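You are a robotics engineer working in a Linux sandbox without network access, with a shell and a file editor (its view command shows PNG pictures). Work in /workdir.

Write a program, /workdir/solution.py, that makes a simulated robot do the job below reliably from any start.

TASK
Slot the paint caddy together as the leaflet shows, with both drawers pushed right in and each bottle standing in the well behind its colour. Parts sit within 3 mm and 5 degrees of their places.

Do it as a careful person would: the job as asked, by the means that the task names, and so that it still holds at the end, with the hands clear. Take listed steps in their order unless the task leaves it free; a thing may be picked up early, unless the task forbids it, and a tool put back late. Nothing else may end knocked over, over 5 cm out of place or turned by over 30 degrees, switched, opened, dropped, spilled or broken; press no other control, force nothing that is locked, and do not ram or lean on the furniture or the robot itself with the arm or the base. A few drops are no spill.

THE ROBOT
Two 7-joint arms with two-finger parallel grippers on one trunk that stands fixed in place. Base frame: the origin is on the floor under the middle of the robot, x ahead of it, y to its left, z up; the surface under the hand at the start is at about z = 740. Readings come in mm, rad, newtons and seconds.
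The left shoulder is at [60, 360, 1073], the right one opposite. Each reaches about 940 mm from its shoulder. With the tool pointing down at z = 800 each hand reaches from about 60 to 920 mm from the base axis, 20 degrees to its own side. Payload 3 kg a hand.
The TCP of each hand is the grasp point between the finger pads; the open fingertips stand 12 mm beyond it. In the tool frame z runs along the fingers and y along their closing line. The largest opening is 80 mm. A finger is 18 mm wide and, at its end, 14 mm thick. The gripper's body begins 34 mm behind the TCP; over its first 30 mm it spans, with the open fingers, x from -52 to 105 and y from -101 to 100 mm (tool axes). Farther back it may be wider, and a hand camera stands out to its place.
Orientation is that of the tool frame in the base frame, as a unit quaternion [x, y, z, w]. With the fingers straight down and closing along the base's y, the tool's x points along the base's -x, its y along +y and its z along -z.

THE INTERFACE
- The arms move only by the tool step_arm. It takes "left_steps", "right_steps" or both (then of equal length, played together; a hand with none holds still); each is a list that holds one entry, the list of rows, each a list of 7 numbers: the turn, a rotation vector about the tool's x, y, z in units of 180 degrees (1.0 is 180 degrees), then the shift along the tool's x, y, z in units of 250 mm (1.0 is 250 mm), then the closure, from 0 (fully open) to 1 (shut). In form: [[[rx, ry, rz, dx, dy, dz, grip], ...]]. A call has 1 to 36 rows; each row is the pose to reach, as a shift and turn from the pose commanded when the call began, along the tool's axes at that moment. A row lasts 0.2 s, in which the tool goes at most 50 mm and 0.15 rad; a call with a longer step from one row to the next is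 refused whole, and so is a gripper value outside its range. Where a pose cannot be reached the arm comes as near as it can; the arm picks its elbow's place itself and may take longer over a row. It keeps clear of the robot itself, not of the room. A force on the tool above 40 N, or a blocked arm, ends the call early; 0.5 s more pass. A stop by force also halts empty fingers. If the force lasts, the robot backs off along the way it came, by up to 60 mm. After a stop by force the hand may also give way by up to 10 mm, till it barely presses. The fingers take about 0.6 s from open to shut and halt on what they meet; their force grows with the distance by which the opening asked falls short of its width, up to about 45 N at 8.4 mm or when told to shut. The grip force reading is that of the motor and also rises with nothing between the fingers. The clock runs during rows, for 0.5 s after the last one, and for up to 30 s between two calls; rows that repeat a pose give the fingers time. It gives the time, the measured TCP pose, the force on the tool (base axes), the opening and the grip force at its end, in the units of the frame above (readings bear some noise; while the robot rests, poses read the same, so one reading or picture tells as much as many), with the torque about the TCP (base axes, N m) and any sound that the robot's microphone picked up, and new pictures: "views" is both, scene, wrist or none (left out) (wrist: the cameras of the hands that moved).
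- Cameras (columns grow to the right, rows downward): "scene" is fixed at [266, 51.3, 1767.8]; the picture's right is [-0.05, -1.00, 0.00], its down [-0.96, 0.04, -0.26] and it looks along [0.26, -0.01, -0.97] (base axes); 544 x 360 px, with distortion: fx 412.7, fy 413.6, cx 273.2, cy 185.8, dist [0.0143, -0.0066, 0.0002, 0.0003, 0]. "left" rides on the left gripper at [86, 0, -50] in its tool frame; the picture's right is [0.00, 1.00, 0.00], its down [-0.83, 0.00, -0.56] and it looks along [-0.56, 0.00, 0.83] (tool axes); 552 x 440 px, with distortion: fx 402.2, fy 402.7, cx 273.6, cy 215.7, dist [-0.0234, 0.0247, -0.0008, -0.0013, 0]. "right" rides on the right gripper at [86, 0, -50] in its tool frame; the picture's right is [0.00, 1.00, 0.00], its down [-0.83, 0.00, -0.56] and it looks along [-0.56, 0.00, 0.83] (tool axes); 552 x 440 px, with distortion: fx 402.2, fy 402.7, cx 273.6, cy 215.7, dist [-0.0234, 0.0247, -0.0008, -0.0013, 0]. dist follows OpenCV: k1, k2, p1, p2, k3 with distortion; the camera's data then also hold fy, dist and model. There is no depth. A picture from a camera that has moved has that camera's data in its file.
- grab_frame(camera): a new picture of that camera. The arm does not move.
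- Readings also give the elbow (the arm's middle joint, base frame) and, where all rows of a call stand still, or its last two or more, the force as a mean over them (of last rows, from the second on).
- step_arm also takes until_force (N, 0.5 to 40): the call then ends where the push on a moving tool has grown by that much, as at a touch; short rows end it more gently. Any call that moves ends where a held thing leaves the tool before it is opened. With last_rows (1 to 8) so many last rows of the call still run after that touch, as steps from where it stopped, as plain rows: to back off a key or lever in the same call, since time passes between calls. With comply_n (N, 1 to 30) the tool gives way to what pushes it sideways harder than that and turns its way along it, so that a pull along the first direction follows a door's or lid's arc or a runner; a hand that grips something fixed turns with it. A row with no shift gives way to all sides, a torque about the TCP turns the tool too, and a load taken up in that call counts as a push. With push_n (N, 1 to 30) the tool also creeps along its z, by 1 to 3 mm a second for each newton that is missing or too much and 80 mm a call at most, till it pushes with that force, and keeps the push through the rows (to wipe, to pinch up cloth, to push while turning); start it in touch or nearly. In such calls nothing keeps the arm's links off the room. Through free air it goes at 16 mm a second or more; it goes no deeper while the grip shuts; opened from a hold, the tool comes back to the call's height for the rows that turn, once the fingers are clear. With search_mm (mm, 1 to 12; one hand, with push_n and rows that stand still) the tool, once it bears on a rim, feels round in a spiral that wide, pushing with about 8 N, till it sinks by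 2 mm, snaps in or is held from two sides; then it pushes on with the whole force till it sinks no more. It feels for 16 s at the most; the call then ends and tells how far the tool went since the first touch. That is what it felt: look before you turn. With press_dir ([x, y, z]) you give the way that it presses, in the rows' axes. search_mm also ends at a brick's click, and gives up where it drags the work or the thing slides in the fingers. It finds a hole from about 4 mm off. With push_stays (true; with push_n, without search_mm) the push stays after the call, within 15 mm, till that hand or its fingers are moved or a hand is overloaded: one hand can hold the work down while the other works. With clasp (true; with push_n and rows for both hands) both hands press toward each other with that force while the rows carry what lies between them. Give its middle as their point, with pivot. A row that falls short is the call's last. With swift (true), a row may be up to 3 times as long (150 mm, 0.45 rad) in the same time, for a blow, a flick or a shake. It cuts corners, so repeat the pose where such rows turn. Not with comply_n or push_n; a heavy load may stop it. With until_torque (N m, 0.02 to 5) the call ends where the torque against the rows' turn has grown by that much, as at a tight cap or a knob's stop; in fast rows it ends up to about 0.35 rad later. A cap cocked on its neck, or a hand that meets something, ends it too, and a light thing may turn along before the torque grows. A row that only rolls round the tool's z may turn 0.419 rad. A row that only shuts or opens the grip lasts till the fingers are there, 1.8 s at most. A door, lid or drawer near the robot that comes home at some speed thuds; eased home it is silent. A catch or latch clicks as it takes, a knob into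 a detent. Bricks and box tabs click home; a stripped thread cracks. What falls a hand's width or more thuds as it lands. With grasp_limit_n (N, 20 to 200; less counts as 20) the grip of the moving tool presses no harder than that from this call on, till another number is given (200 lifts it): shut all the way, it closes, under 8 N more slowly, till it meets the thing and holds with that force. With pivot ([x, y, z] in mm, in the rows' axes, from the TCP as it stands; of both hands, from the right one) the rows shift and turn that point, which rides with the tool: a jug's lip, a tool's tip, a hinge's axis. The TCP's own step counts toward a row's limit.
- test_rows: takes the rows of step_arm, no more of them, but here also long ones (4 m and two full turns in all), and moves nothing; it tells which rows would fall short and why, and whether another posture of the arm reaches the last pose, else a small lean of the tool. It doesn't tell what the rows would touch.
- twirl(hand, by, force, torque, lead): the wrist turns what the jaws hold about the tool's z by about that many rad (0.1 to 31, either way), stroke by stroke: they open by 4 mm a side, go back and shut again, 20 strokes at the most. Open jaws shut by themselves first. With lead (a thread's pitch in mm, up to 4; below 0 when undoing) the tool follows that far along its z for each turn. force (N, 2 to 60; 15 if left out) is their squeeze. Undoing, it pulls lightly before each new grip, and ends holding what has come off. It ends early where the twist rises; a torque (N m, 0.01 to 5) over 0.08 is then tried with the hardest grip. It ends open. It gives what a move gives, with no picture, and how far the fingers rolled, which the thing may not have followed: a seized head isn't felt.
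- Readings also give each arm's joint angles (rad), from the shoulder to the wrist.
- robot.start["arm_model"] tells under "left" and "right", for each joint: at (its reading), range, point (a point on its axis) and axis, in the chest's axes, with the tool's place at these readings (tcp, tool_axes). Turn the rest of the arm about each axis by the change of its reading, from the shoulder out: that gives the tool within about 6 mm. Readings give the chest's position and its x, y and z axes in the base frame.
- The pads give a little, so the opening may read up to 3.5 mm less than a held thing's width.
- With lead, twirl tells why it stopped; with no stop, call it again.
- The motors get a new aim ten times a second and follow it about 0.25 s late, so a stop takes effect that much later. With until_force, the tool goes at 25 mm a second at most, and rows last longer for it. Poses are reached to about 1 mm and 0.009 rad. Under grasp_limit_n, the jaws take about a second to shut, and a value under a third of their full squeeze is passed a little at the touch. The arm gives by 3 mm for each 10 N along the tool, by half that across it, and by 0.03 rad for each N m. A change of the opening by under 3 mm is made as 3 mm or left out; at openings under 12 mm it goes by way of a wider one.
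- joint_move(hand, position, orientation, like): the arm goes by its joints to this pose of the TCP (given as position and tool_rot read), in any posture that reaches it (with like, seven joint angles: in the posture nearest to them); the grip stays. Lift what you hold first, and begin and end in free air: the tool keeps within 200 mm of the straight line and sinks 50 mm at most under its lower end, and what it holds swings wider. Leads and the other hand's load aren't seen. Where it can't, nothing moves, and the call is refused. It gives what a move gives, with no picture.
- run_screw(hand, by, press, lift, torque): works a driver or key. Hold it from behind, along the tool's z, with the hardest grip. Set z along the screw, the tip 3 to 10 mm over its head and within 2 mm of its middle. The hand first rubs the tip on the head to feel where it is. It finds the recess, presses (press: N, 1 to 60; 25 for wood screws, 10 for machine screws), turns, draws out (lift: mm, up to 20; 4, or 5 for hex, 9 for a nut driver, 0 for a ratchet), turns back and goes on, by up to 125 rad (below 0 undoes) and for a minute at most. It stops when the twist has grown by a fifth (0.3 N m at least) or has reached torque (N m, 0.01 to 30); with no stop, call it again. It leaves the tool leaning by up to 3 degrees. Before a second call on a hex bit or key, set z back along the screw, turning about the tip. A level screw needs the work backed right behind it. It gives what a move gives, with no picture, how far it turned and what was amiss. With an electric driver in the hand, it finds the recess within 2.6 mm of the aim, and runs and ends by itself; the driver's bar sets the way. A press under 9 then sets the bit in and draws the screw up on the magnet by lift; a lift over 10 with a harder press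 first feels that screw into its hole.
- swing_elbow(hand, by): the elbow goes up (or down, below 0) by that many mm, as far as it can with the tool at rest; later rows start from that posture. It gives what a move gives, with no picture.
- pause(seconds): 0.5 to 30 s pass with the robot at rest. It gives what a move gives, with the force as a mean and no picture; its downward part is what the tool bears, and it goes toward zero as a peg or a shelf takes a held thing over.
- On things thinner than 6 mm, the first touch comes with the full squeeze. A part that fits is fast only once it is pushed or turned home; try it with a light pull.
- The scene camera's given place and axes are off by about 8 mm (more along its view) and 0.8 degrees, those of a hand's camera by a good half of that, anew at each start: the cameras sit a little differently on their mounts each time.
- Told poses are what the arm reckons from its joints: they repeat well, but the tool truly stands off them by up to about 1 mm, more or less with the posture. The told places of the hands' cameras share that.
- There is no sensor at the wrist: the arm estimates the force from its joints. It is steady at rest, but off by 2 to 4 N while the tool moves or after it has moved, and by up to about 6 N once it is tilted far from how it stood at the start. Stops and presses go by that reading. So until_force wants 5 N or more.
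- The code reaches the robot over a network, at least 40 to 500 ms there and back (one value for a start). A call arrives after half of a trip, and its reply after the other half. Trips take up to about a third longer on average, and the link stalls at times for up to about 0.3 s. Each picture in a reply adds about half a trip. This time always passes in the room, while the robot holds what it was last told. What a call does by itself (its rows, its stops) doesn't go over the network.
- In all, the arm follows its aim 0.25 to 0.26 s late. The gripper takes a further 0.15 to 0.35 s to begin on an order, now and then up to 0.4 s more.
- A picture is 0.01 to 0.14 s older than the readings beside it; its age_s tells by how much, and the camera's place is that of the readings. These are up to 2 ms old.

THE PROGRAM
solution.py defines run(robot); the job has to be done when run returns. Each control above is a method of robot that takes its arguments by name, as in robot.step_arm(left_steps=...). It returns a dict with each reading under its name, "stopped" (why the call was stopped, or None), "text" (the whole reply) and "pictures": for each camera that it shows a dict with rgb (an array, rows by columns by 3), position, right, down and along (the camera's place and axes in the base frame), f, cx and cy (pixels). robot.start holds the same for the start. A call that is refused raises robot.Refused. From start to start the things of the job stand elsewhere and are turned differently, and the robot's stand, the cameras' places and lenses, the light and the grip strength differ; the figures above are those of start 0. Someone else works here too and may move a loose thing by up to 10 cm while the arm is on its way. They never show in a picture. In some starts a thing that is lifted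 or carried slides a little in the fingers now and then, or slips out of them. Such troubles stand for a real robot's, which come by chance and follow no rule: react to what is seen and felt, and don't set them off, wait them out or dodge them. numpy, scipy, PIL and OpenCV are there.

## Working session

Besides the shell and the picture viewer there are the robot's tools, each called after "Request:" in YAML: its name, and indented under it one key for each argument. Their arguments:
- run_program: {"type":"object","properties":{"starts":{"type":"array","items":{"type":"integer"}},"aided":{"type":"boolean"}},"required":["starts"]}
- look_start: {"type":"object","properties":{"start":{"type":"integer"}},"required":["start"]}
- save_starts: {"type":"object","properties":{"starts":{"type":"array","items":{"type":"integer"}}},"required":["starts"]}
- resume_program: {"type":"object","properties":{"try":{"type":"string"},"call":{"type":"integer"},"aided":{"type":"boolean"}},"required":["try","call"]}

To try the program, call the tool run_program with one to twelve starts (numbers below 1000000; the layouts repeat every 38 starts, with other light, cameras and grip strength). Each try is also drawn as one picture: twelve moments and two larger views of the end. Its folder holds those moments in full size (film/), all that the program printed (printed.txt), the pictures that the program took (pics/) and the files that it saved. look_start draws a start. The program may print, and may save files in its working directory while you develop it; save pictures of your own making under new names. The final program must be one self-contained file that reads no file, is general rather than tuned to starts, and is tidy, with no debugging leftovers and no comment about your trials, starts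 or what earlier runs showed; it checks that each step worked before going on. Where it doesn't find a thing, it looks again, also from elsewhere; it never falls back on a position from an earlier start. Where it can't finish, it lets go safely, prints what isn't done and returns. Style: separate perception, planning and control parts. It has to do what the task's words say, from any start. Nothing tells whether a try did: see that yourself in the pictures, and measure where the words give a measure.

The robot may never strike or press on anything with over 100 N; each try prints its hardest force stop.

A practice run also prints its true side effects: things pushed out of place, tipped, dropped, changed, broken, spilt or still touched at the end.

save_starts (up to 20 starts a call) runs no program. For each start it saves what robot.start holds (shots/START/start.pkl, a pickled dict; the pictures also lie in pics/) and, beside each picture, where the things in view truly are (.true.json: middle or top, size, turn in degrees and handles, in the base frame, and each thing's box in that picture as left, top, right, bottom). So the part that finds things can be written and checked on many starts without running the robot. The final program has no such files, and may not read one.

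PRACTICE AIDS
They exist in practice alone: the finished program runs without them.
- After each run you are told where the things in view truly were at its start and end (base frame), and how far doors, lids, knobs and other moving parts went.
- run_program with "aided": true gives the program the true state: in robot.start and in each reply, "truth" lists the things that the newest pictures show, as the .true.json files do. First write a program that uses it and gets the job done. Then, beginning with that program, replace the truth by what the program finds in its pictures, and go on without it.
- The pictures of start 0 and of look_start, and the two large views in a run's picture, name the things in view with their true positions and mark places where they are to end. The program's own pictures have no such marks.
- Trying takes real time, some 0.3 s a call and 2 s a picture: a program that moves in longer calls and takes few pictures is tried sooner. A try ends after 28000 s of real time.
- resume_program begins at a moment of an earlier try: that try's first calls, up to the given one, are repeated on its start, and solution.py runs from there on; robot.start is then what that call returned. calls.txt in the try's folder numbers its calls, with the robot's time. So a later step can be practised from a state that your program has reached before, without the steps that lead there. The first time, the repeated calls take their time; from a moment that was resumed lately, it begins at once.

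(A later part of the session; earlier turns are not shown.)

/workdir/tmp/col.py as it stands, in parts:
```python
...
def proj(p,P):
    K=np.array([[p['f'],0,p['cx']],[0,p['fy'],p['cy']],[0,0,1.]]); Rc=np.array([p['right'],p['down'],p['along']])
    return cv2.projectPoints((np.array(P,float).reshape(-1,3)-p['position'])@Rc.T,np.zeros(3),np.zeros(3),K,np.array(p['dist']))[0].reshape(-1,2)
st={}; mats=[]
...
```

```bash
cd /workdir; mkdir -p src; cat > src/a_head.py <<'E'
"""Assemble the paint caddy: panels, top, drawers and bottles, in the leaflet's order.

The file has five parts: geometry and part models, perception, planning, control and the job.
Lengths are in mm, angles in rad, and poses are 4 x 4 matrices in the robot's base frame.
"""
import itertools
from dataclasses import dataclass, field

import cv2
import numpy as np
from scipy import ndimage
from scipy.spatial.transform import Rotation

# ======================================================================================
# Geometry
# ======================================================================================

TABLE = 740.0
X, Y, Z = np.eye(3)
rad = np.radians
inv = np.linalg.inv


def unit(v):
    v = np.asarray(v, float)
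    return v / np.maximum(np.linalg.norm(v, axis=-1, keepdims=True), 1e-9)


def wrap(angle):
    return (angle + np.pi) % (2 * np.pi) - np.pi


def make_pose(position=(0, 0, 0), axes=None):
    pose = np.eye(4)
    pose[:3, 3] = position
    if axes is not None:
        pose[:3, :3] = axes
    return pose


def shift(x=0.0, y=0.0, z=0.0):
    return make_pose((x, y, z))


def turn(vector):
    return make_pose(axes=Rotation.from_rotvec(vector).as_matrix())


def twist(pose):
    """The rotation vector of a pose."""
    return Rotation.from_matrix(pose[:3, :3]).as_rotvec()


def nudge(six):
    """The pose for a shift (first three numbers) and a rotation vector (last three)."""
    return shift(*six[:3]) @ turn(six[3:])


def flat_pose(x, y, yaw, z=TABLE):
    return shift(x, y, z) @ turn(Z * yaw)


def yaw_of(pose):
    return np.arctan2(pose[1, 0], pose[0, 0])


def carry(pose, points):
    return np.asarray(points, float) @ pose[:3, :3].T + pose[:3, 3]


def gap(a, b):
    """The distance and the angle between two poses."""
    return np.linalg.norm(a[:3, 3] - b[:3, 3]), np.linalg.norm(twist(inv(a) @ b))


def box(x, y, z):
    """A box as its lowest and highest corner; a single number is a size about zero."""
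    return np.array([(-s / 2, s / 2) if np.isscalar(s) else sorted(s) for s in (x, y, z)], float).T


def corners(boxes):
    picks = np.array(list(itertools.product((0, 1), repeat=3)))
    return np.concatenate([b[picks, np.arange(3)] for b in boxes])


def rays_blocked(starts, end, boxes):
    """Which of the straight lines from the starts to the end pass through one of the boxes."""
    way = end - starts
    way = np.where(np.abs(way) < 1e-9, 1e-9, way)[:, None]
    a, b = ((boxes[:, k] + inset - starts[:, None]) / way for k, inset in ((0, 0.05), (1, -0.05)))
    enter, leave = np.minimum(a, b).max(2), np.maximum(a, b).min(2)
    return ((enter < leave) & (leave > 0) & (enter < 1)).any(1)


E
cat > src/b_parts.py <<'E'
# ======================================================================================
# Part models
# ======================================================================================

def rectangle(width, depth, x=0.0, y=0.0):
    return np.array([(-1, -1), (1, -1), (1, 1), (-1, 1)]) * (width / 2, depth / 2) + (x, y)


def circle(radius, x=0.0, y=0.0, sides=24):
    angles = np.arange(sides) * 2 * np.pi / sides
    return radius / np.cos(np.pi / sides) * np.c_[np.cos(angles), np.sin(angles)] + (x, y)


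class Shape:
    """A rigid part: boxes that fill it, and sample points along its square edges.

    Each sample has the normals and widths of its two faces, and a sign: 1 on a ridge, -1 in a fold.
    """

    def __init__(self, kind, boxes):
        self.kind = kind
        self.boxes = np.array(boxes)
        self.corners = corners(self.boxes)
        self.samples = np.zeros((0, 12))

    def add_edge(self, start, end, normals, widths, sign=1):
        count = max(1, round(np.linalg.norm(end - start) / 3)) if np.linalg.norm(end - start) > 10 else \
            max(1, round(np.linalg.norm(end - start) / 2))
        for share in (np.arange(count) + 0.75) / (count + 0.5):
            row = np.r_[start + share * (end - start), normals[0], normals[1], widths, sign]
            self.samples = np.vstack([self.samples, row])

    def add_rim(self, outline, level, wall, facing=1, sign=1, axes=np.eye(3)):
        """Edges round a flat face; the outline runs anticlockwise round material, clockwise round a hole."""
        points = np.c_[outline, np.full(len(outline), level)] @ axes
        for start, end in zip(points, np.roll(points, -1, 0)):
            outward = unit(np.cross(end - start, np.cross(axes[0], axes[1])))
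            self.add_edge(start, end, (facing * axes[2], outward), (20, wall), sign)

    def add_prism(self, outline, low, high, on_face=False, axes=np.eye(3)):
        """Edges of an extruded outline, which may stand on another face of the part."""
        self.add_rim(outline, high, high - low, axes=axes)
        self.add_rim(outline, low, high - low, *((1, -1) if on_face else (-1, 1)), axes=axes)
        points = np.c_[outline, np.zeros(len(outline))] @ axes
        normal = np.cross(axes[0], axes[1])
        for before, point, after in zip(np.roll(points, 1, 0), points, np.roll(points, -1, 0)):
            sides = np.array([point - before, after - point])
            self.add_edge(point + low * axes[2], point + high * axes[2], unit(np.cross(sides, normal)),
                          np.linalg.norm(sides, axis=1), np.sign(np.cross(*sides) @ normal))

    def edges(self, eye, up):
        """The edges that face the eye: points, tangents, and for the rim of a lit face the way into it."""
        points, normals = self.samples[:, :3], self.samples[:, 3:9].reshape(-1, 2, 3)
        widths, ridge = self.samples[:, 9:11], self.samples[:, 11] > 0
        distance = np.linalg.norm(eye - points, axis=1, keepdims=True)
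        facing = np.einsum("nkj,nj->nk", normals, (eye - points) / distance)
        tangents = np.cross(normals[:, 0], normals[:, 1])
        lit = (normals @ up > 0.7) & (facing > 0.1)
        inward = -self.samples[:, 11:] * (lit[:, :, None] * normals[:, ::-1]).sum(1)
        broad = (facing * widths / distance).max(1) > 0.016
        outline = ridge & ((facing > 0).sum(1) == 1) & (broad | (np.abs(tangents @ up) > 0.5))
        crease = ridge & (facing > 0.2).all(1)
        keep = lit.any(1) & (ridge | (facing > 0.1).all(1)) | outline | crease
        return points[keep], tangents[keep], inward[keep]


class Bottle(Shape):
    """A turned part, whose edges depend on where it is seen from."""

    PROFILE = np.array([(12, 2), (12, 45), (8, 53), (9, 53), (9, 63), (5, 67), (3.6, 79)], float)

    def __init__(self):
        super().__init__("bottle", [box(24, 24, (0, 50)), box(18, 18, (50, 65)), box(9, 9, (65, 79))])
        self.boxes[:, :, :2] *= 1.0

    def edges(self, eye, up):
        toward = unit([eye[0], eye[1], 0])
        across = np.cross(Z, toward)
        away = np.hypot(eye[0], eye[1])
        points, tangents = [], []
        for k in (0, 3, 5):
            (r0, z0), (r1, z1) = self.PROFILE[k:k + 2]
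            slope = (r1 - r0) / (z1 - z0)
            cosine = (r0 + slope * (eye[2] - z0)) / max(away, 1e-3)
            if abs(cosine) < 0.8:
                for side, z in itertools.product((-1, 1), np.arange(z0 + 1.5, z1 - 1, 2.0)):
                    spoke = cosine * toward + side * np.sqrt(1 - cosine ** 2) * across
                    points.append((r0 + slope * (z - z0)) * spoke + z * Z)
                    tangents.append(unit(slope * spoke + Z))
        for radius, z, side in ((3.6, 79, -1), (9, 63, -1), (9, 53, 1), (12, 32.5, 1), (12, 12.5, 1)):
            for angle in np.linspace(-1, 1, 4 + int(radius / 2)):
                spoke = side * np.cos(angle) * toward + np.sin(angle) * across
                if side < 0 or away > 3 * radius:
                    points.append(radius * spoke + z * Z)
                    tangents.append(np.cross(Z, spoke))
        return np.array(points), np.array(tangents), np.zeros((len(points), 3))


BASE_HEIGHT, PANEL_HEIGHT, PLATE, BLOCK = 16.0, 44.0, 8.0, 23.0
SLOT_X, SLOT_Y, BACK_SLOT_Y = (-66.0, 0.0, 66.0), -4.0, 33.0
WELL_X, WELL_Y, DOT_Y = (-39.0, 0.0, 39.0), -4.0, -32.0
DRAWER_X, DRAWER_Y = (-33.0, 33.0), -3.0
HOLDER_Y = (-63.0, -21.0, 21.0, 63.0)


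def slotted_board(kind, boxes, height, slots):
    shape = Shape(kind, boxes)
    shape.add_prism(rectangle(150, 86), 0, height)
    for x in slots:
        shape.add_rim(rectangle(6.5, 30.5, x, SLOT_Y)[::-1], height, 8)
    shape.add_rim(rectangle(80.5, 6.5, 0, BACK_SLOT_Y)[::-1], height, 8)
    return shape


def top_shape():
    block = box(116, (WELL_Y - 18, WELL_Y + 18), (PLATE, BLOCK))
    shape = slotted_board("top", [box(150, 86, (0, PLATE)), block], PLATE, SLOT_X[::2])
    shape.add_prism(rectangle(116, 36, 0, WELL_Y), PLATE, BLOCK, on_face=True)
    for x in WELL_X:
        shape.add_rim(circle(13, x, WELL_Y)[::-1], BLOCK, 15)
    return shape


def panel_shape(kind, length, tab):
    """A panel about its middle: x along it, y through it, z from tab to tab (their bevels left out)."""
    shape = Shape(kind, [box(length, 6, PANEL_HEIGHT), box(tab, 6, 57.6)])
    side = [(tab / 2, -28.8), (tab / 2, -22), (length / 2, -22), (length / 2, 22), (tab / 2, 22), (tab / 2, 28.8)]
    shape.add_prism(np.vstack([side, -np.array(side)]), -3, 3, axes=np.array([X, Z, -Y]))
    return shape


def drawer_shape():
    """An open box; its white, notched front is toward -y."""
    walls = [box((26 * s, 29 * s), 66, (0, 42)) for s in (-1, 1)] + [box(58, (30, 33), (0, 42))]
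    shape = Shape("drawer", walls + [box(58, (-33, -30), (0, 42)), box(58, 66, (0, 3))])
    shape.add_prism(rectangle(58, 66), 0, 42)
    shape.add_rim(rectangle(52, 60)[::-1], 42, 39)
    x, y, z = shape.samples[:, :3].T
    shape.samples = shape.samples[~((np.abs(x) < 13) & (y < -29) & (z > 41))]
    return shape


def holder_shape():
    shape = Shape("holder", [box(150, 160, (0, BASE_HEIGHT))])
    shape.add_prism(rectangle(150, 160), 0, BASE_HEIGHT)
    return shape


BASE = slotted_board("base", [box(150, 86, (0, BASE_HEIGHT))], BASE_HEIGHT, SLOT_X)
TOP, DRAWER, HOLDER, BOTTLE = top_shape(), drawer_shape(), holder_shape(), Bottle()
SHORT_PANEL, BACK_PANEL = panel_shape("panel", 66, 30), panel_shape("panel", 138, 80)


class Thing:
    """One part in the room. A part that is seated in another one moves with it."""

    def __init__(self, name, shape, pose=None):
        self.name, self.shape = name, shape
        self.parent, self.children = None, []
        self.local = pose

    @property
    def pose(self):
        return self.local if self.parent is None else self.parent.pose @ self.local

    @pose.setter
    def pose(self, pose):
        self.local = pose if self.parent is None else inv(self.parent.pose) @ pose

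    def seat(self, parent, local):
        self.unseat()
        self.parent, self.local = parent, local
        parent.children.append(self)

    def unseat(self):
        if self.parent is not None:
            self.local = self.pose
            self.parent.children.remove(self)
            self.parent = None

    def family(self):
        return [self] + [t for child in self.children for t in child.family()]

    def root(self):
        return self if self.parent is None else self.parent.root()


E
cat > src/c_vision.py <<'E'
# ======================================================================================
# Perception
# ======================================================================================

class Mount:
    """What has been learnt about one hand's camera: its error on the mount and its colour cast."""

    def __init__(self):
        self.error = np.zeros(6)
        self.cast = None


def finger_boxes(opening):
    half = opening / 2
    return np.array([b for s in (-1, 1) for b in (box(19, (s * half, s * (half + 15)), (-8, 12)),
                                                  box(22, (s * half, s * (half + 22)), (-20, -8)),
                                                  box(22, (s * half, s * (half + 27)), (-36, -20)))])


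class View:
    """One picture from a hand's camera, with the tool's pose and opening at that time."""

    def __init__(self, picture, mount, tool, opening):
        self.rgb = picture["rgb"].astype(np.float32)
        axes = np.c_[picture["right"], picture["down"], picture["along"]]
        self.told = make_pose(picture["position"], Rotation.from_matrix(axes).as_matrix())
        self.focal = np.array([picture["f"], picture.get("fy", picture["f"])])
        self.centre = np.array([picture["cx"], picture["cy"]])
        self.distortion = picture.get("dist", np.zeros(5))
        self.mount, self.tool, self.opening = mount, tool, opening
        self.error = np.zeros(6)
        self.memo = {}

    @property
    def pose(self):
        return self.told @ nudge(self.mount.error + self.error)

    @property
    def eye(self):
        return self.pose[:3, 3]

    def project(self, points):
        local = carry(inv(self.pose), points)
        x, y = np.moveaxis(np.clip(local[..., :2] / np.maximum(local[..., 2:], 1), -1.5, 1.5), -1, 0)
        k1, k2, p1, p2, k3 = self.distortion
        r2 = x * x + y * y
        radial = 1 + r2 * (k1 + r2 * (k2 + r2 * k3))
        bent = np.stack([x * radial + 2 * p1 * x * y + p2 * (r2 + 2 * x * x),
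                         y * radial + 2 * p2 * x * y + p1 * (r2 + 2 * y * y)], -1)
        return bent * self.focal + self.centre

    def on_level(self, pixel, z):
        """Where the ray of a pixel meets a level plane."""
        ray = self.pose[:3, :3] @ np.r_[(np.asarray(pixel) - self.centre) / self.focal, 1]
        return self.eye + ray * (z - self.eye[2]) / min(ray[2], -0.05)

    def sample(self, image, pixels):
        grid = pixels.astype(np.float32).reshape(len(pixels), -1, 2)
        values = cv2.remap(image, grid[..., 0], grid[..., 1], cv2.INTER_LINEAR, borderMode=cv2.BORDER_REPLICATE)
        return values.reshape(pixels.shape[:-1] + image.shape[2:])

    def in_frame(self, pixels, margin=4):
        return ((pixels > margin) & (pixels < np.array(self.rgb.shape[1::-1]) - 1 - margin)).all(-1)

    def sees(self, points, things):
        """Which points lie in the picture and behind neither the fingers nor one of the things."""
        seen = self.in_frame(self.project(points))
        fingers = finger_boxes(self.opening) + np.array([[-1.5], [1.5]])
        for pose, boxes in [(self.tool, fingers)] + [(t.pose, t.shape.hiding) for t in things]:
            if seen.any():
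                back = inv(pose)
                seen[seen] = ~rays_blocked(carry(back, points[seen]), carry(back, self.eye), boxes)
        return seen

    @property
    def tint(self):
        """Per pixel: log red over green and log blue over green, both relative to the mat, and log brightness."""
        if "tint" not in self.memo:
            logs = np.log(cv2.GaussianBlur(self.rgb, (0, 0), 1) + 4)
            tint = np.dstack([logs[..., 0] - logs[..., 1], logs[..., 2] - logs[..., 1], logs.mean(2)])
            if self.mount.cast is None:
                self.mount.cast = np.median(tint.reshape(-1, 3), axis=0)
            self.memo["tint"] = tint - self.mount.cast.astype(np.float32)
        return self.memo["tint"]


def find_edges(view, thing, scene, reach):
    """Look within reach (mm) of each visible model edge for the edge in the picture.

    Returns the model points (in the world), the edges' normals in the picture, how far along these the
    edges were found (pixels), a weight that is 0 where there is none, and which are rims of lit faces.
    """
    pose = thing.pose
    points, tangents, inward = thing.shape.edges(carry(inv(pose), view.eye), pose[2, :3])
    points, tangents, inward = carry(pose, points), tangents @ pose[:3, :3].T, inward @ pose[:3, :3].T
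    lit = inward.any(1)
    keep = view.sees(points, scene) & (lit | (reach < 2) | (thing.shape is BOTTLE) | (not thing.upright))
    if not keep.any():
        return np.zeros((0, 3)), np.zeros((0, 2)), np.zeros(0), np.zeros(0), np.zeros(0, bool)
    points, tangents, inward, lit = points[keep], tangents[keep], inward[keep], lit[keep]
    pixels = view.project(points)
    along = unit(view.project(points + 0.1 * tangents) - pixels)
    normals = along[:, ::-1] * (1, -1)
    normals[((view.project(points + 0.1 * inward) - pixels) * normals).sum(1) < 0] *= -1

    radius = np.clip(reach * view.focal[0] / np.linalg.norm(points - view.eye, axis=1), 2, 30)
    half = int(2 * radius.max()) + 5
    offsets = np.arange(-half, half + 1) / 2
    grid = pixels[:, None] + offsets[:, None] * normals[:, None]
    profile = sum(view.sample(view.rgb, grid + k * along[:, None]) for k in (-1.5, 0, 1.5)) / 3
    slope = ndimage.gaussian_filter1d(profile, 1.4, axis=1, order=1) * 2
    strength = np.sqrt((slope ** 2).mean(2))
    peaks = (strength >= np.roll(strength, 1, 1)) & (strength > np.roll(strength, -1, 1))
    peaks &= (np.abs(offsets) <= radius[:, None]) & (~lit[:, None] | (slope[..., 0] > 0))
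    merit = peaks * np.minimum(strength, 25) * np.exp(-(offsets / radius[:, None]) ** 2)
    rows, best = np.arange(len(points)), np.clip(merit.argmax(1), 1, 2 * half - 1)
    before, peak, after = (strength[rows, best + k] for k in (-1, 0, 1))
    found = offsets[best] + np.clip(0.25 * (before - after) / np.minimum(before - 2 * peak + after, -1e-6), -0.5, 0.5)
    weight = (merit.max(1) > 0) * np.clip((peak - 2) / 10, 0, 1)
    return points, normals, found, weight, lit


def support(view, thing, scene):
    """The share of a thing's visible edges that the picture shows in their place, and their number."""
    points, _, found, weight, lit = find_edges(view, thing, scene, 1.0)
    counted = lit if lit.sum() >= 30 else np.ones(len(lit), bool)
    allowed = np.maximum(1.0, 0.6 * view.focal[0] / np.linalg.norm(points - view.eye, axis=1))
    agree = (weight > 0.1) & (np.abs(found) < allowed)
    return (agree[counted].mean() if counted.any() else 0.0), int(counted.sum())


def looseness(shifts, turns, axes=np.eye(3)):
    """A prior on a pose as an information matrix, from spreads along and about three axes (mm, degrees)."""
    frame = np.kron(np.eye(2), axes)
    return frame @ np.diag(np.r_[shifts, rad(turns)] ** -2.0) @ frame.T


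ON_TABLE = looseness((30, 30, 0.5), (0.15, 0.15, 20))
ANYHOW = looseness((30, 30, 10), (15, 15, 20))


def fit(views, things, scene, priors, reaches=(6, 3, 1.5, 0.8), calibrate=False, skip=()):
    """Move each thing, with all that is seated in it, till its edges lie on those in the pictures.

    With calibrate, the camera's error on its mount and a small error of each view are fitted too.
    Pairs (view, thing) in skip are left out.
    """
    count = len(things)
    if calibrate:
        priors = [*priors, looseness((6, 6, 6), (0.7, 0.7, 0.7))] + [looseness((0.3,) * 3, (0.04,) * 3)] * len(views)
    starts = [thing.pose for thing in things]
    state = np.zeros((len(priors), 6))
    if calibrate:
        state[count:] = [views[0].mount.error] + [view.error for view in views]
    prior = np.zeros((state.size, state.size))
    for k, block in enumerate(priors):
        prior[6 * k:6 * k + 6, 6 * k:6 * k + 6] = block
    for reach in reaches:
        matches = []
        for (v, view), (t, thing) in itertools.product(enumerate(views), enumerate(things)):
            if (view, thing) not in skip:
                parts = [find_edges(view, member, scene, reach) for member in thing.family()]
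                points, normals, found, weight, _ = (np.concatenate(column) for column in zip(*parts))
                if len(points):
                    aims = (view.project(points) * normals).sum(1) + found
                    matches.append((v, t, carry(inv(thing.pose), points), normals, aims, weight))
        for tighten in (1.0, 0.6, 0.4):
            hessian, gradient = prior.copy(), -prior @ state.ravel()
            for v, t, local, normals, aims, weight in matches:
                view, pose, camera = views[v], things[t].pose, views[v].pose
                points = carry(pose, local)
                seen = carry(inv(camera), points)
                scale = view.focal[0] / seen[:, 2]
                errors = aims - (view.project(points) * normals).sum(1)
                weights = 2 * weight / (1 + (errors / np.maximum(0.5, 0.6 * tighten * reach * scale)) ** 2) ** 2
                pull = scale[:, None] * np.c_[normals, -(normals * seen[:, :2]).sum(1) / seen[:, 2]]
                world = pull @ camera[:3, :3].T
                jacobian, blocks = np.c_[world, np.cross(points - pose[:3, 3], world)], [t]
                if calibrate:
                    own = -np.c_[pull, np.cross(seen, pull)]
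                    jacobian, blocks = np.c_[jacobian, own, own], [t, count, count + 1 + v]
                index = (6 * np.array(blocks)[:, None] + np.arange(6)).ravel()
                hessian[np.ix_(index, index)] += jacobian.T @ (weights[:, None] * jacobian)
                gradient[index] += jacobian.T @ (weights * errors)
            state += np.linalg.solve(hessian, gradient).reshape(-1, 6)
            for thing, start, six in zip(things, starts, state):
                thing.pose = make_pose(start[:3, 3] + six[:3], turn(six[3:])[:3, :3] @ start[:3, :3])
            if calibrate:
                views[0].mount.error = state[count].copy()
                for view, six in zip(views, state[count + 1:]):
                    view.error = six.copy()


E
python3 - <<'E'
import re
p='/workdir/src/b_parts.py'; s=open(p).read()
s=s.replace("""        self.corners = corners(self.boxes)
""","""        self.hiding = self.boxes
        self.corners = corners(self.boxes)
""").replace("        self.boxes[:, :, :2] *= 1.0\n","        self.hiding = self.boxes * (0.7, 0.7, 1)\n")
s=s.replace("""        count = max(1, round(np.linalg.norm(end - start) / 3)) if np.linalg.norm(end - start) > 10 else \\
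            max(1, round(np.linalg.norm(end - start) / 2))
""","""        length = np.linalg.norm(end - start)
        count = max(1, round(length / (3 if length > 10 else 1.5)))
""")
s=s.replace("""    def seat(self""","""    @property
    def upright(self):
        return self.pose[2, 2] > 0.97

    def seat(self""")
open(p,'w').write(s)
E
cat > dev/tools.py <<'E'
import glob,pickle,json,sys,os,time
exec(''.join(open(f).read() for f in sorted(glob.glob('/workdir/src/*.py'))))
np.set_printoptions(precision=2,suppress=True,linewidth=160)
def toolpose(r,h): return make_pose(r[h+'_position'],Rotation.from_quat(r[h+'_tool_rot']).as_matrix())
def old_views(run,mounts):
    out=[]
    for p in pickle.load(open(f'/workdir/runs/{run}/shots.pkl','rb')):
        h=p['hand']; v=View(p,mounts[h],toolpose(p['reading'],h),p['reading'][h+'_grip_width']); v.hand=h; v.tag=p['tag']; out.append(v)
    return out
def true_things(lst):
    out=[]
    for t in lst:
        n=t['name']; c=t['centre']; y=rad(t['yaw'])
        for key,sh,z in (('caddy base',BASE,740),('caddy top',TOP,740),('drawer',DRAWER,740),('holder',HOLDER,740),('wash',BOTTLE,740),('short',SHORT_PANEL,778),('back panel',BACK_PANEL,778)):
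            if key in n: out.append(Thing(n,sh,flat_pose(c[0],c[1],y,z)))
    return out
def overlay(view,things,scene=None,k=2,crop=None):
    im=cv2.resize(view.rgb.astype(np.uint8)[...,::-1],None,fx=k,fy=k,interpolation=cv2.INTER_CUBIC)
    for t in things:
        P,N,f,w,lit=find_edges(view,t,scene or things,1.0)
        if not len(P): continue
        for u,ff,ww,l in zip(view.project(P),f,w,lit):
            col=(0,0,255) if ww<.1 or abs(ff)>1.2 else (0,255,0) if l else (255,255,0)
            cv2.circle(im,tuple(np.round(((u+.5)*k-.5)*16).astype(int)),16,col,-1,cv2.LINE_AA,4)
    return im[::-1,::-1]
def show(ims,name='a',cols=2):
    ims=list(ims)
    while len(ims)%cols: ims.append(0*ims[0])
    cv2.imwrite(f'/workdir/tmp/{name}.png',np.vstack([np.hstack(ims[i:i+cols]) for i in range(0,len(ims),cols)]))
def desc(t): return '%s %s yaw %.2f tilt %s'%(t.name,t.pose[:3,3],np.degrees(yaw_of(t.pose)),np.degrees(t.pose[:2,2]))
E
cat > tmp/t1.py <<'E'
exec(open('/workdir/dev/tools.py').read())
M={'left':Mount(),'right':Mount()}
V=old_views('007_start0',M)[3:]+old_views('004_start0',M)[4:]
T=true_things(json.load(open('/workdir/shots/0/pics/000_scene.true.json'))['things'])
for h in M:
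  for src in ('cam','tool'):
    M[h].error[:]=0
    vs=[v for v in V if v.hand==h]
    for v in vs:
        v.error=np.zeros(6)
        if not hasattr(v,'t0'): v.t0=v.told.copy()
        v.told=v.t0.copy()
        if src=='tool': v.told[:3,3]=carry(v.tool,[86.2,0,-50.1])
    use=[t for t in T if t.shape in (BASE,TOP,DRAWER)] if h=='right' else [t for t in T if t.shape in (BASE,HOLDER,SHORT_PANEL,BACK_PANEL)]
    for t in use: t.pose=flat_pose(*t.pose[:2,3],yaw_of(t.pose),778 if t.shape.kind=='panel' else 740)
    t0=time.time()
    fit(vs,use,T,[ON_TABLE]*len(use),(10,10,6,3,1.5,.8,.8),calibrate=True)
    print(h,src,time.time()-t0,M[h].error[:3],np.degrees(M[h].error[3:]))
    E=np.array([v.error for v in vs]); print(' view err',E[:,:3].std(0),np.degrees(E[:,3:].std(0)))
    for t in use: print('  ',desc(t))
  for v in vs: v.told=v.t0
  fit(vs,use,T,[ON_TABLE]*len(use),(1.5,.8,.8),calibrate=True)
pickle.dump(({h:M[h].error for h in M},[v.error for v in V],[t.pose for t in T]),open('/workdir/tmp/cal0.pkl','wb'))
show([overlay(V[i],T,k=2) for i in (17,19,-3,-9)])
E
python3 tmp/t1.py
```

```text
left cam 1.028672695159912 [ 0.45  4.22 -6.35] [-0.19  0.01 -0.17]
 view err [0.14 0.13 0.29] [0.01 0.02 0.01]
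   slotted caddy base [506.96  56.64 740.08] yaw -7.71 tilt [0.01 0.01]
   short upright panel [533.6  224.18 777.94] yaw -55.43 tilt [-0.08 -0.01]
   short upright panel [568.19 248.1  777.96] yaw -55.44 tilt [-0.05 -0.02]
   short upright panel [602.81 272.03 778.01] yaw -55.43 tilt [-0.09 -0.04]
   long back panel [637.41 295.85 778.12] yaw -55.44 tilt [-0.17 -0.08]
   panel holder [585.43 259.97 739.6 ] yaw -55.44 tilt [0.13 0.03]
left tool 0.9876437187194824 [ 0.37  4.55 -6.58] [-0.18  0.02 -0.17]
 view err [0.13 0.12 0.24] [0.01 0.01 0.01]
   slotted caddy base [505.98  56.66 740.06] yaw -7.71 tilt [ 0. -0.]
   short upright panel [532.6  224.23 777.98] yaw -55.43 tilt [-0.07 -0.01]
   short upright panel [567.2  248.15 778.  ] yaw -55.43 tilt [-0.05 -0.02]
   short upright panel [601.82 272.09 778.04] yaw -55.44 tilt [-0.09 -0.04]
   long back panel [636.43 295.92 778.14] yaw -55.44 tilt [-0.17 -0.08]
   panel holder [584.43 260.02 739.63] yaw -55.44 tilt [0.13 0.02]
right cam 1.3374836444854736 [-2.56  1.96  3.15] [0.27 0.15 0.29]
 view err [0.24 0.24 0.2 ] [0.02 0.02 0.03]
   slotted caddy base [506.92  57.19 739.42] yaw -7.71 tilt [0.06 0.08]
   caddy top [ 710.92 -198.01  740.08] yaw -86.07 tilt [-0.07 -0.07]
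   small caddy drawer [ 451.73 -109.37  739.91] yaw 25.82 tilt [0.03 0.09]
   small caddy drawer [ 578.01 -225.8   739.7 ] yaw -92.28 tilt [0.04 0.05]
right tool 1.2612993717193604 [-2.56  2.04  2.99] [0.27 0.14 0.31]
 view err [0.19 0.26 0.23] [0.01 0.02 0.03]
   slotted caddy base [506.35  56.29 740.03] yaw -7.73 tilt [0.06 0.08]
   caddy top [ 710.25 -199.01  740.65] yaw -86.09 tilt [-0.07 -0.08]
   small caddy drawer [ 451.11 -110.26  740.5 ] yaw 25.80 tilt [0.03 0.08]
   small caddy drawer [ 577.34 -226.75  740.27] yaw -92.30 tilt [0.03 0.04]
```

View /workdir/tmp/a.png

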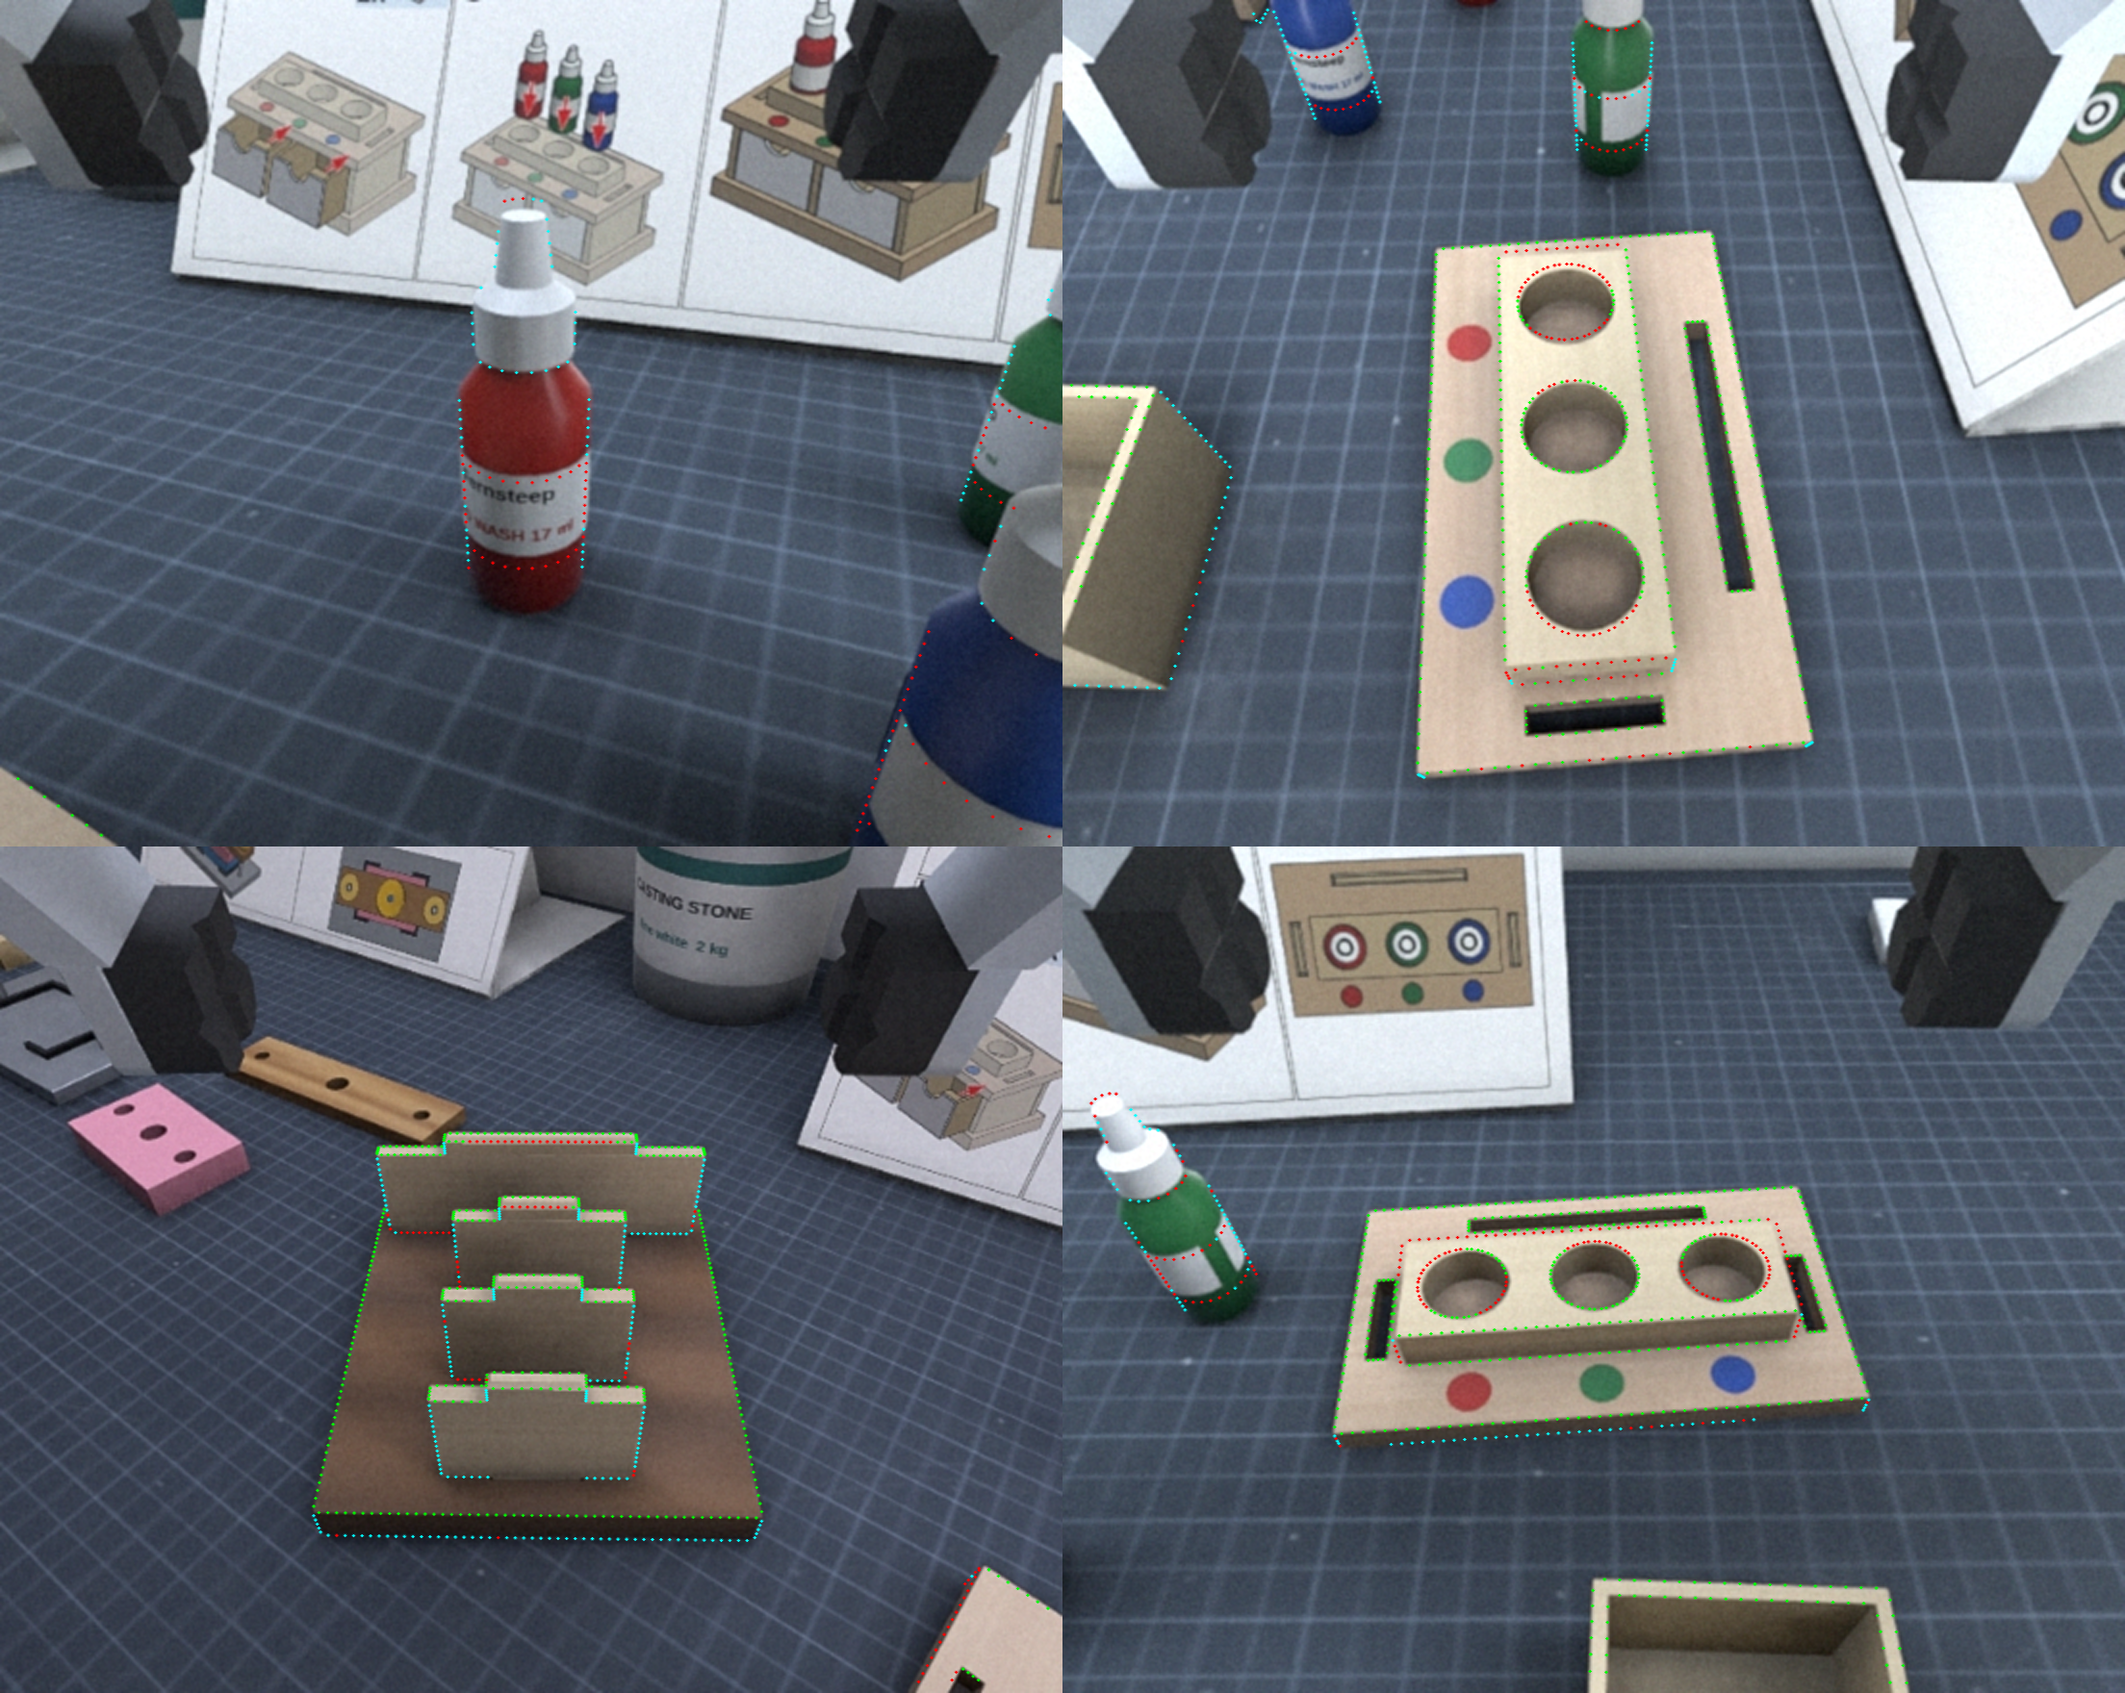

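```bash
cd /workdir; cat > tmp/t2.py <<'E'
exec(open('/workdir/dev/tools.py').read())
M={'left':Mount(),'right':Mount()}
V=old_views('007_start0',M)[3:]+old_views('004_start0',M)[4:]
for v in V: v.told[:3,3]=carry(v.tool,[86.2,0,-50.1])
T=true_things(json.load(open('/workdir/shots/0/pics/000_scene.true.json'))['things'])
for h in M:
    vs=[v for v in V if v.hand==h]
    use=[t for t in T if t.shape in (BASE,TOP,DRAWER)] if h=='right' else [t for t in T if t.shape in (HOLDER,SHORT_PANEL,BACK_PANEL)]
    fit(vs,use,T,[ON_TABLE]*len(use),(10,10,6,3,1.5,.8,.8),calibrate=True)
vs=[v for v in V if v.hand=='right']
B=[t for t in T if t.shape is BOTTLE]
fit(vs,B,T,[ON_TABLE]*3); [print(desc(t)) for t in B]
def meas(things,vs,name,sel,dirs,reach=1.9):
    A=[];b=[]
    for t in things:
      for v in vs:
        P,N,f,w,lit=find_edges(v,t,T,reach)
        if not len(P): continue
        L=carry(inv(t.pose),P); m=sel(*L.T)&(w>.3)
        if not m.any(): continue
        cols=[]
        for d in dirs:
            D=np.broadcast_to(d(L) if callable(d) else d,L.shape)@t.pose[:3,:3].T
            cols.append((((v.project(P+.1*D)-v.project(P))*N).sum(1)*10)[m])
        A.append(np.array(cols).T); b.append(f[m])
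    A=np.vstack(A); b=np.concatenate(b); w=np.ones(len(b))
    for _ in range(10):
        x=np.linalg.lstsq(A*w[:,None],b*w,rcond=None)[0]; r=b-A@x; w=1/(1+(r/.6)**2)
    print(name,x,len(b),'mad %.2f'%np.median(abs(r)))
sx=lambda L:np.sign(L[:,:1])*X; sy=lambda L:np.sign(L[:,1:2])*Y; sz=lambda L:np.sign(L[:,2:3])*Z
near=lambda a,b:abs(a-b)<.05
for nm,sh,zt in (('base',BASE,16),('top',TOP,8)):
    t=[t for t in T if t.shape is sh]
    meas(t,vs,nm+' outer x',lambda x,y,z:near(abs(x),75)&near(z,zt),[sx,Z])
    meas(t,vs,nm+' outer y',lambda x,y,z:near(abs(y),43)&near(z,zt),[sy,Z])
    meas(t,vs,nm+' slot pos,halfw',lambda x,y,z:near(abs(abs(x)-66),3.25)&near(z,zt),[sx,lambda L:sx(L)*np.sign(abs(L[:,:1])-66)])
    meas(t,vs,nm+' slot y,halfl',lambda x,y,z:near(abs(y+4),15.25)&near(z,zt)&(abs(abs(x)-66)<4),[Y,sy])
    meas(t,vs,nm+' long y,halfw',lambda x,y,z:near(abs(y-33),3.25)&near(z,zt)&(abs(x)<41),[Y,lambda L:Y*np.sign(L[:,1:2]-33)])
    meas(t,vs,nm+' long x,halfl',lambda x,y,z:near(abs(x),40.25)&near(z,zt)&(y>25),[X,sx])
hx=TOP.boxes[1][1,0]
meas(t,vs,'block x',lambda x,y,z:near(abs(x),hx)&near(z,BLOCK),[sx,X])
meas(t,vs,'block y',lambda x,y,z:near(abs(y-WELL_Y),TOP.boxes[1][1,1]-WELL_Y)&near(z,BLOCK),[sy,Y,Z])
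for wx in WELL_X: meas(t,vs,'well x y z r',lambda x,y,z:(np.hypot(x-wx,y-WELL_Y)<14)&near(z,BLOCK),[X,Y,Z,lambda L:unit((L-[wx,WELL_Y,0])*[1,1,0])])
t=[t for t in T if t.shape is DRAWER]
meas(t,vs,'dr outer x',lambda x,y,z:near(abs(x),29)&near(z,42),[sx,Z]); meas(t,vs,'dr outer y',lambda x,y,z:near(abs(y),33)&near(z,42),[sy,Z])
meas(t,vs,'dr in x',lambda x,y,z:near(abs(x),26)&near(z,42)&(abs(y)<30),[sx]); meas(t,vs,'dr in y',lambda x,y,z:near(abs(y),30)&near(z,42)&(abs(x)<26),[sy])
meas(t,vs,'dr bottom',lambda x,y,z:near(z,0),[Z])
t=[t for t in T if t.shape.kind=='panel']; vl=[v for v in V if v.hand=='left']
meas(t,vl,'sh top z, halfthick',lambda x,y,z:near(z,22)&near(abs(y),3),[Z,sy]); meas(t,vl,'sh bottom z',lambda x,y,z:near(z,-22),[Z]); meas(t,vl,'tab top',lambda x,y,z:z>28.7,[Z,sy])
meas(t[:3],vl,'len',lambda x,y,z:near(abs(x),33),[sx]); meas(t[:3],vl,'tab',lambda x,y,z:near(abs(x),15),[sx]); meas(t[3:],vl,'tab',lambda x,y,z:near(abs(x),40),[sx])
rr=lambda L:unit(L*[1,1,0])
for nm,z0,z1 in (('body',34,44),('lower',2,12),('label',15,31),('cap',54,62),('tiplow',68,72),('tiphigh',73,77)): meas(B,vs,nm+' r',lambda x,y,z:(z>z0)&(z<z1)&(abs(z*2%2-1)<.01 if z0 else 1),[rr])
for z0 in sorted({79,78,63,62,53,32.5,12.5,33.5,15.5,14.5,34.5,77.5,77,61.5}):
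    try: meas(B,vs,'ring %g'%z0,lambda x,y,z:abs(z-z0)<1e-3,[Z],4)
    except ValueError: pass
E
python3 tmp/t2.py
```

```text
sealed red wash [663.82  23.91 741.41] yaw -91.57 tilt [-0.06  0.11]
sealed green wash [717.67 -76.46 742.09] yaw 153.48 tilt [-0.14 -0.04]
sealed blue wash [621.22 -53.81 742.28] yaw -5.69 tilt [0.   0.16]
base outer x [0.03 0.04] 504 mad 0.06
base outer y [ 0.01 -0.  ] 871 mad 0.06
base slot pos,halfw [-0.1  -0.06] 340 mad 0.09
base slot y,halfl [-0.03  0.01] 136 mad 0.13
base long y,halfw [-0.01 -0.06] 434 mad 0.07
base long x,halfl [-0.01  0.02] 68 mad 0.07
top outer x [0.08 0.04] 627 mad 0.07
top outer y [-0.01  0.04] 1139 mad 0.06
top slot pos,halfw [-0.06 -0.07] 295 mad 0.10
top slot y,halfl [0.05 0.03] 145 mad 0.10
top long y,halfw [-0.01 -0.06] 513 mad 0.08
top long x,halfl [-0.01  0.04] 78 mad 0.12
block x [-0.8  -0.04] 220 mad 0.90
block y [-0.08  0.07 -1.07] 808 mad 0.09
well x y z r [ 1.    0.09 -1.   -0.21] 522 mad 0.11
well x y z r [-0.01  0.09 -0.99 -0.2 ] 528 mad 0.10
well x y z r [-1.01  0.1  -1.02 -0.22] 475 mad 0.15
dr outer x [0.06 0.04] 430 mad 0.06
dr outer y [0.1  0.09] 328 mad 0.12
dr in x [-0.01] 383 mad 0.07
dr in y [0.] 271 mad 0.08
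dr bottom [-0.06] 328 mad 0.11
sh top z, halfthick [0.03 0.05] 456 mad 0.09
sh bottom z [0.26] 75 mad 0.13
tab top [-0.58  0.07] 573 mad 0.22
len [0.03] 340 mad 0.20
tab [0.02] 231 mad 0.32
tab [0.04] 76 mad 0.36
body r [0.07] 179 mad 0.33
lower r [-0.32] 220 mad 0.44
label r [0.48] 338 mad 0.36
cap r [-0.12] 87 mad 0.23
tiplow r [-0.2] 27 mad 0.35
tiphigh r [-0.26] 22 mad 0.20
ring 12.5 [1.8] 252 mad 0.26
ring 15.5 [-7.85e+15] 45 mad 0.81
ring 32.5 [0.2] 211 mad 0.26
ring 33.5 [4.91e+15] 39 mad 0.47
ring 53 [-0.91] 111 mad 0.27
ring 63 [-0.95] 21 mad 0.37
ring 79 [-2.75] 30 mad 0.26
```

```bash
cd /workdir; python3 - <<'E'
p='/workdir/src/b_parts.py'; s=open(p).read()
s=s.replace("16.0, 44.0, 8.0, 23.0","16.0, 44.0, 8.0, 22.0").replace("(-39.0, 0.0, 39.0)","(-38.0, 0.0, 38.0)").replace("box(116,","box(114,").replace("rectangle(116,","rectangle(114,").replace("circle(13,","circle(12.8,")
s=s.replace("57.6","56.8").replace("28.8","28.4")
s=s.replace("[(12, 2), (12, 45), (8, 53), (9, 53), (9, 63), (5, 67), (3.6, 79)]","[(12, 2), (12, 46), (8, 54), (9, 54), (9, 64), (4.8, 67), (3.4, 78)]")
s=s.replace("((3.6, 79, -1), (9, 63, -1), (9, 53, 1), (12, 32.5, 1), (12, 12.5, 1))","((3.4, 78, -1), (9, 64, -1), (9, 54, 1), (12.3, 34, 1), (12.3, 16, 1))")
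open(p,'w').write(s)
s=open('/workdir/tmp/t2.py').read()
s=s.replace("[ON_TABLE]*3","[looseness((30,30,.01),(.01,.01,20))]*3").replace("{79,78,63,62,53,32.5,12.5,33.5,15.5,14.5,34.5,77.5,77,61.5}","{78,64,54,34,16}").replace("z>28.7","z>28.3")
s+='''
p=V[17]; t=B[0]; R=p.pose[:3,0]
xs=np.arange(16,-16,-.1); zs=np.arange(14,-14,-.1); XX,ZZ=np.meshgrid(xs,zs)
im=p.sample(p.rgb,p.project(XX[...,None]*R+ZZ[...,None]*Z+t.pose[:3,3]))
im=np.clip(im*2.2,0,255).astype(np.uint8)[...,::-1].copy()
for r,z,c in ((12,0,(0,255,0)),(10.5,0,(255,255,0))):
    a=np.linspace(0,6.28,40); P=carry(t.pose,np.c_[r*np.cos(a),r*np.sin(a),0*a+z]); n=np.cross(R,Z); d=P-p.eye; Q=p.eye+d*(((t.pose[:3,3]-p.eye)@n)/(d@n))[:,None]-t.pose[:3,3]
    for q in Q: cv2.circle(im,(int((16-q@R)*10),int((14-q[2])*10)),1,c,-1)
cv2.imwrite('/workdir/tmp/a.png',im)
'''
open('/workdir/tmp/t2.py','w').write(s)
E
python3 tmp/t2.py | grep -E "sealed|block|well|ring| r |tab top"
```

```text
sealed red wash [663.78  23.93 740.  ] yaw -91.01 tilt [-0. -0.]
sealed green wash [717.51 -76.43 740.  ] yaw 143.61 tilt [-0. -0.]
sealed blue wash [621.75 -53.83 740.  ] yaw 5.78 tilt [-0.  0.]
block x [-0.05 -0.03] 247 mad 0.21
block y [-0.06  0.01 -0.14] 774 mad 0.09
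well x y z r [ 0.03  0.02 -0.03  0.02] 528 mad 0.07
well x y z r [-0.01  0.02 -0.02  0.01] 528 mad 0.08
well x y z r [-0.03  0.02 -0.03  0.01] 487 mad 0.10
tab top [-0.27  0.06] 571 mad 0.21
body r [0.07] 186 mad 0.33
lower r [-0.42] 210 mad 0.43
label r [0.47] 343 mad 0.39
cap r [-0.1] 90 mad 0.26
tiplow r [0.2] 28 mad 0.34
tiphigh r [0.19] 13 mad 0.17
ring 16 [0.33] 247 mad 0.25
ring 34 [0.82] 209 mad 0.22
ring 54 [-0.22] 115 mad 0.24
ring 64 [-0.32] 27 mad 0.32
```

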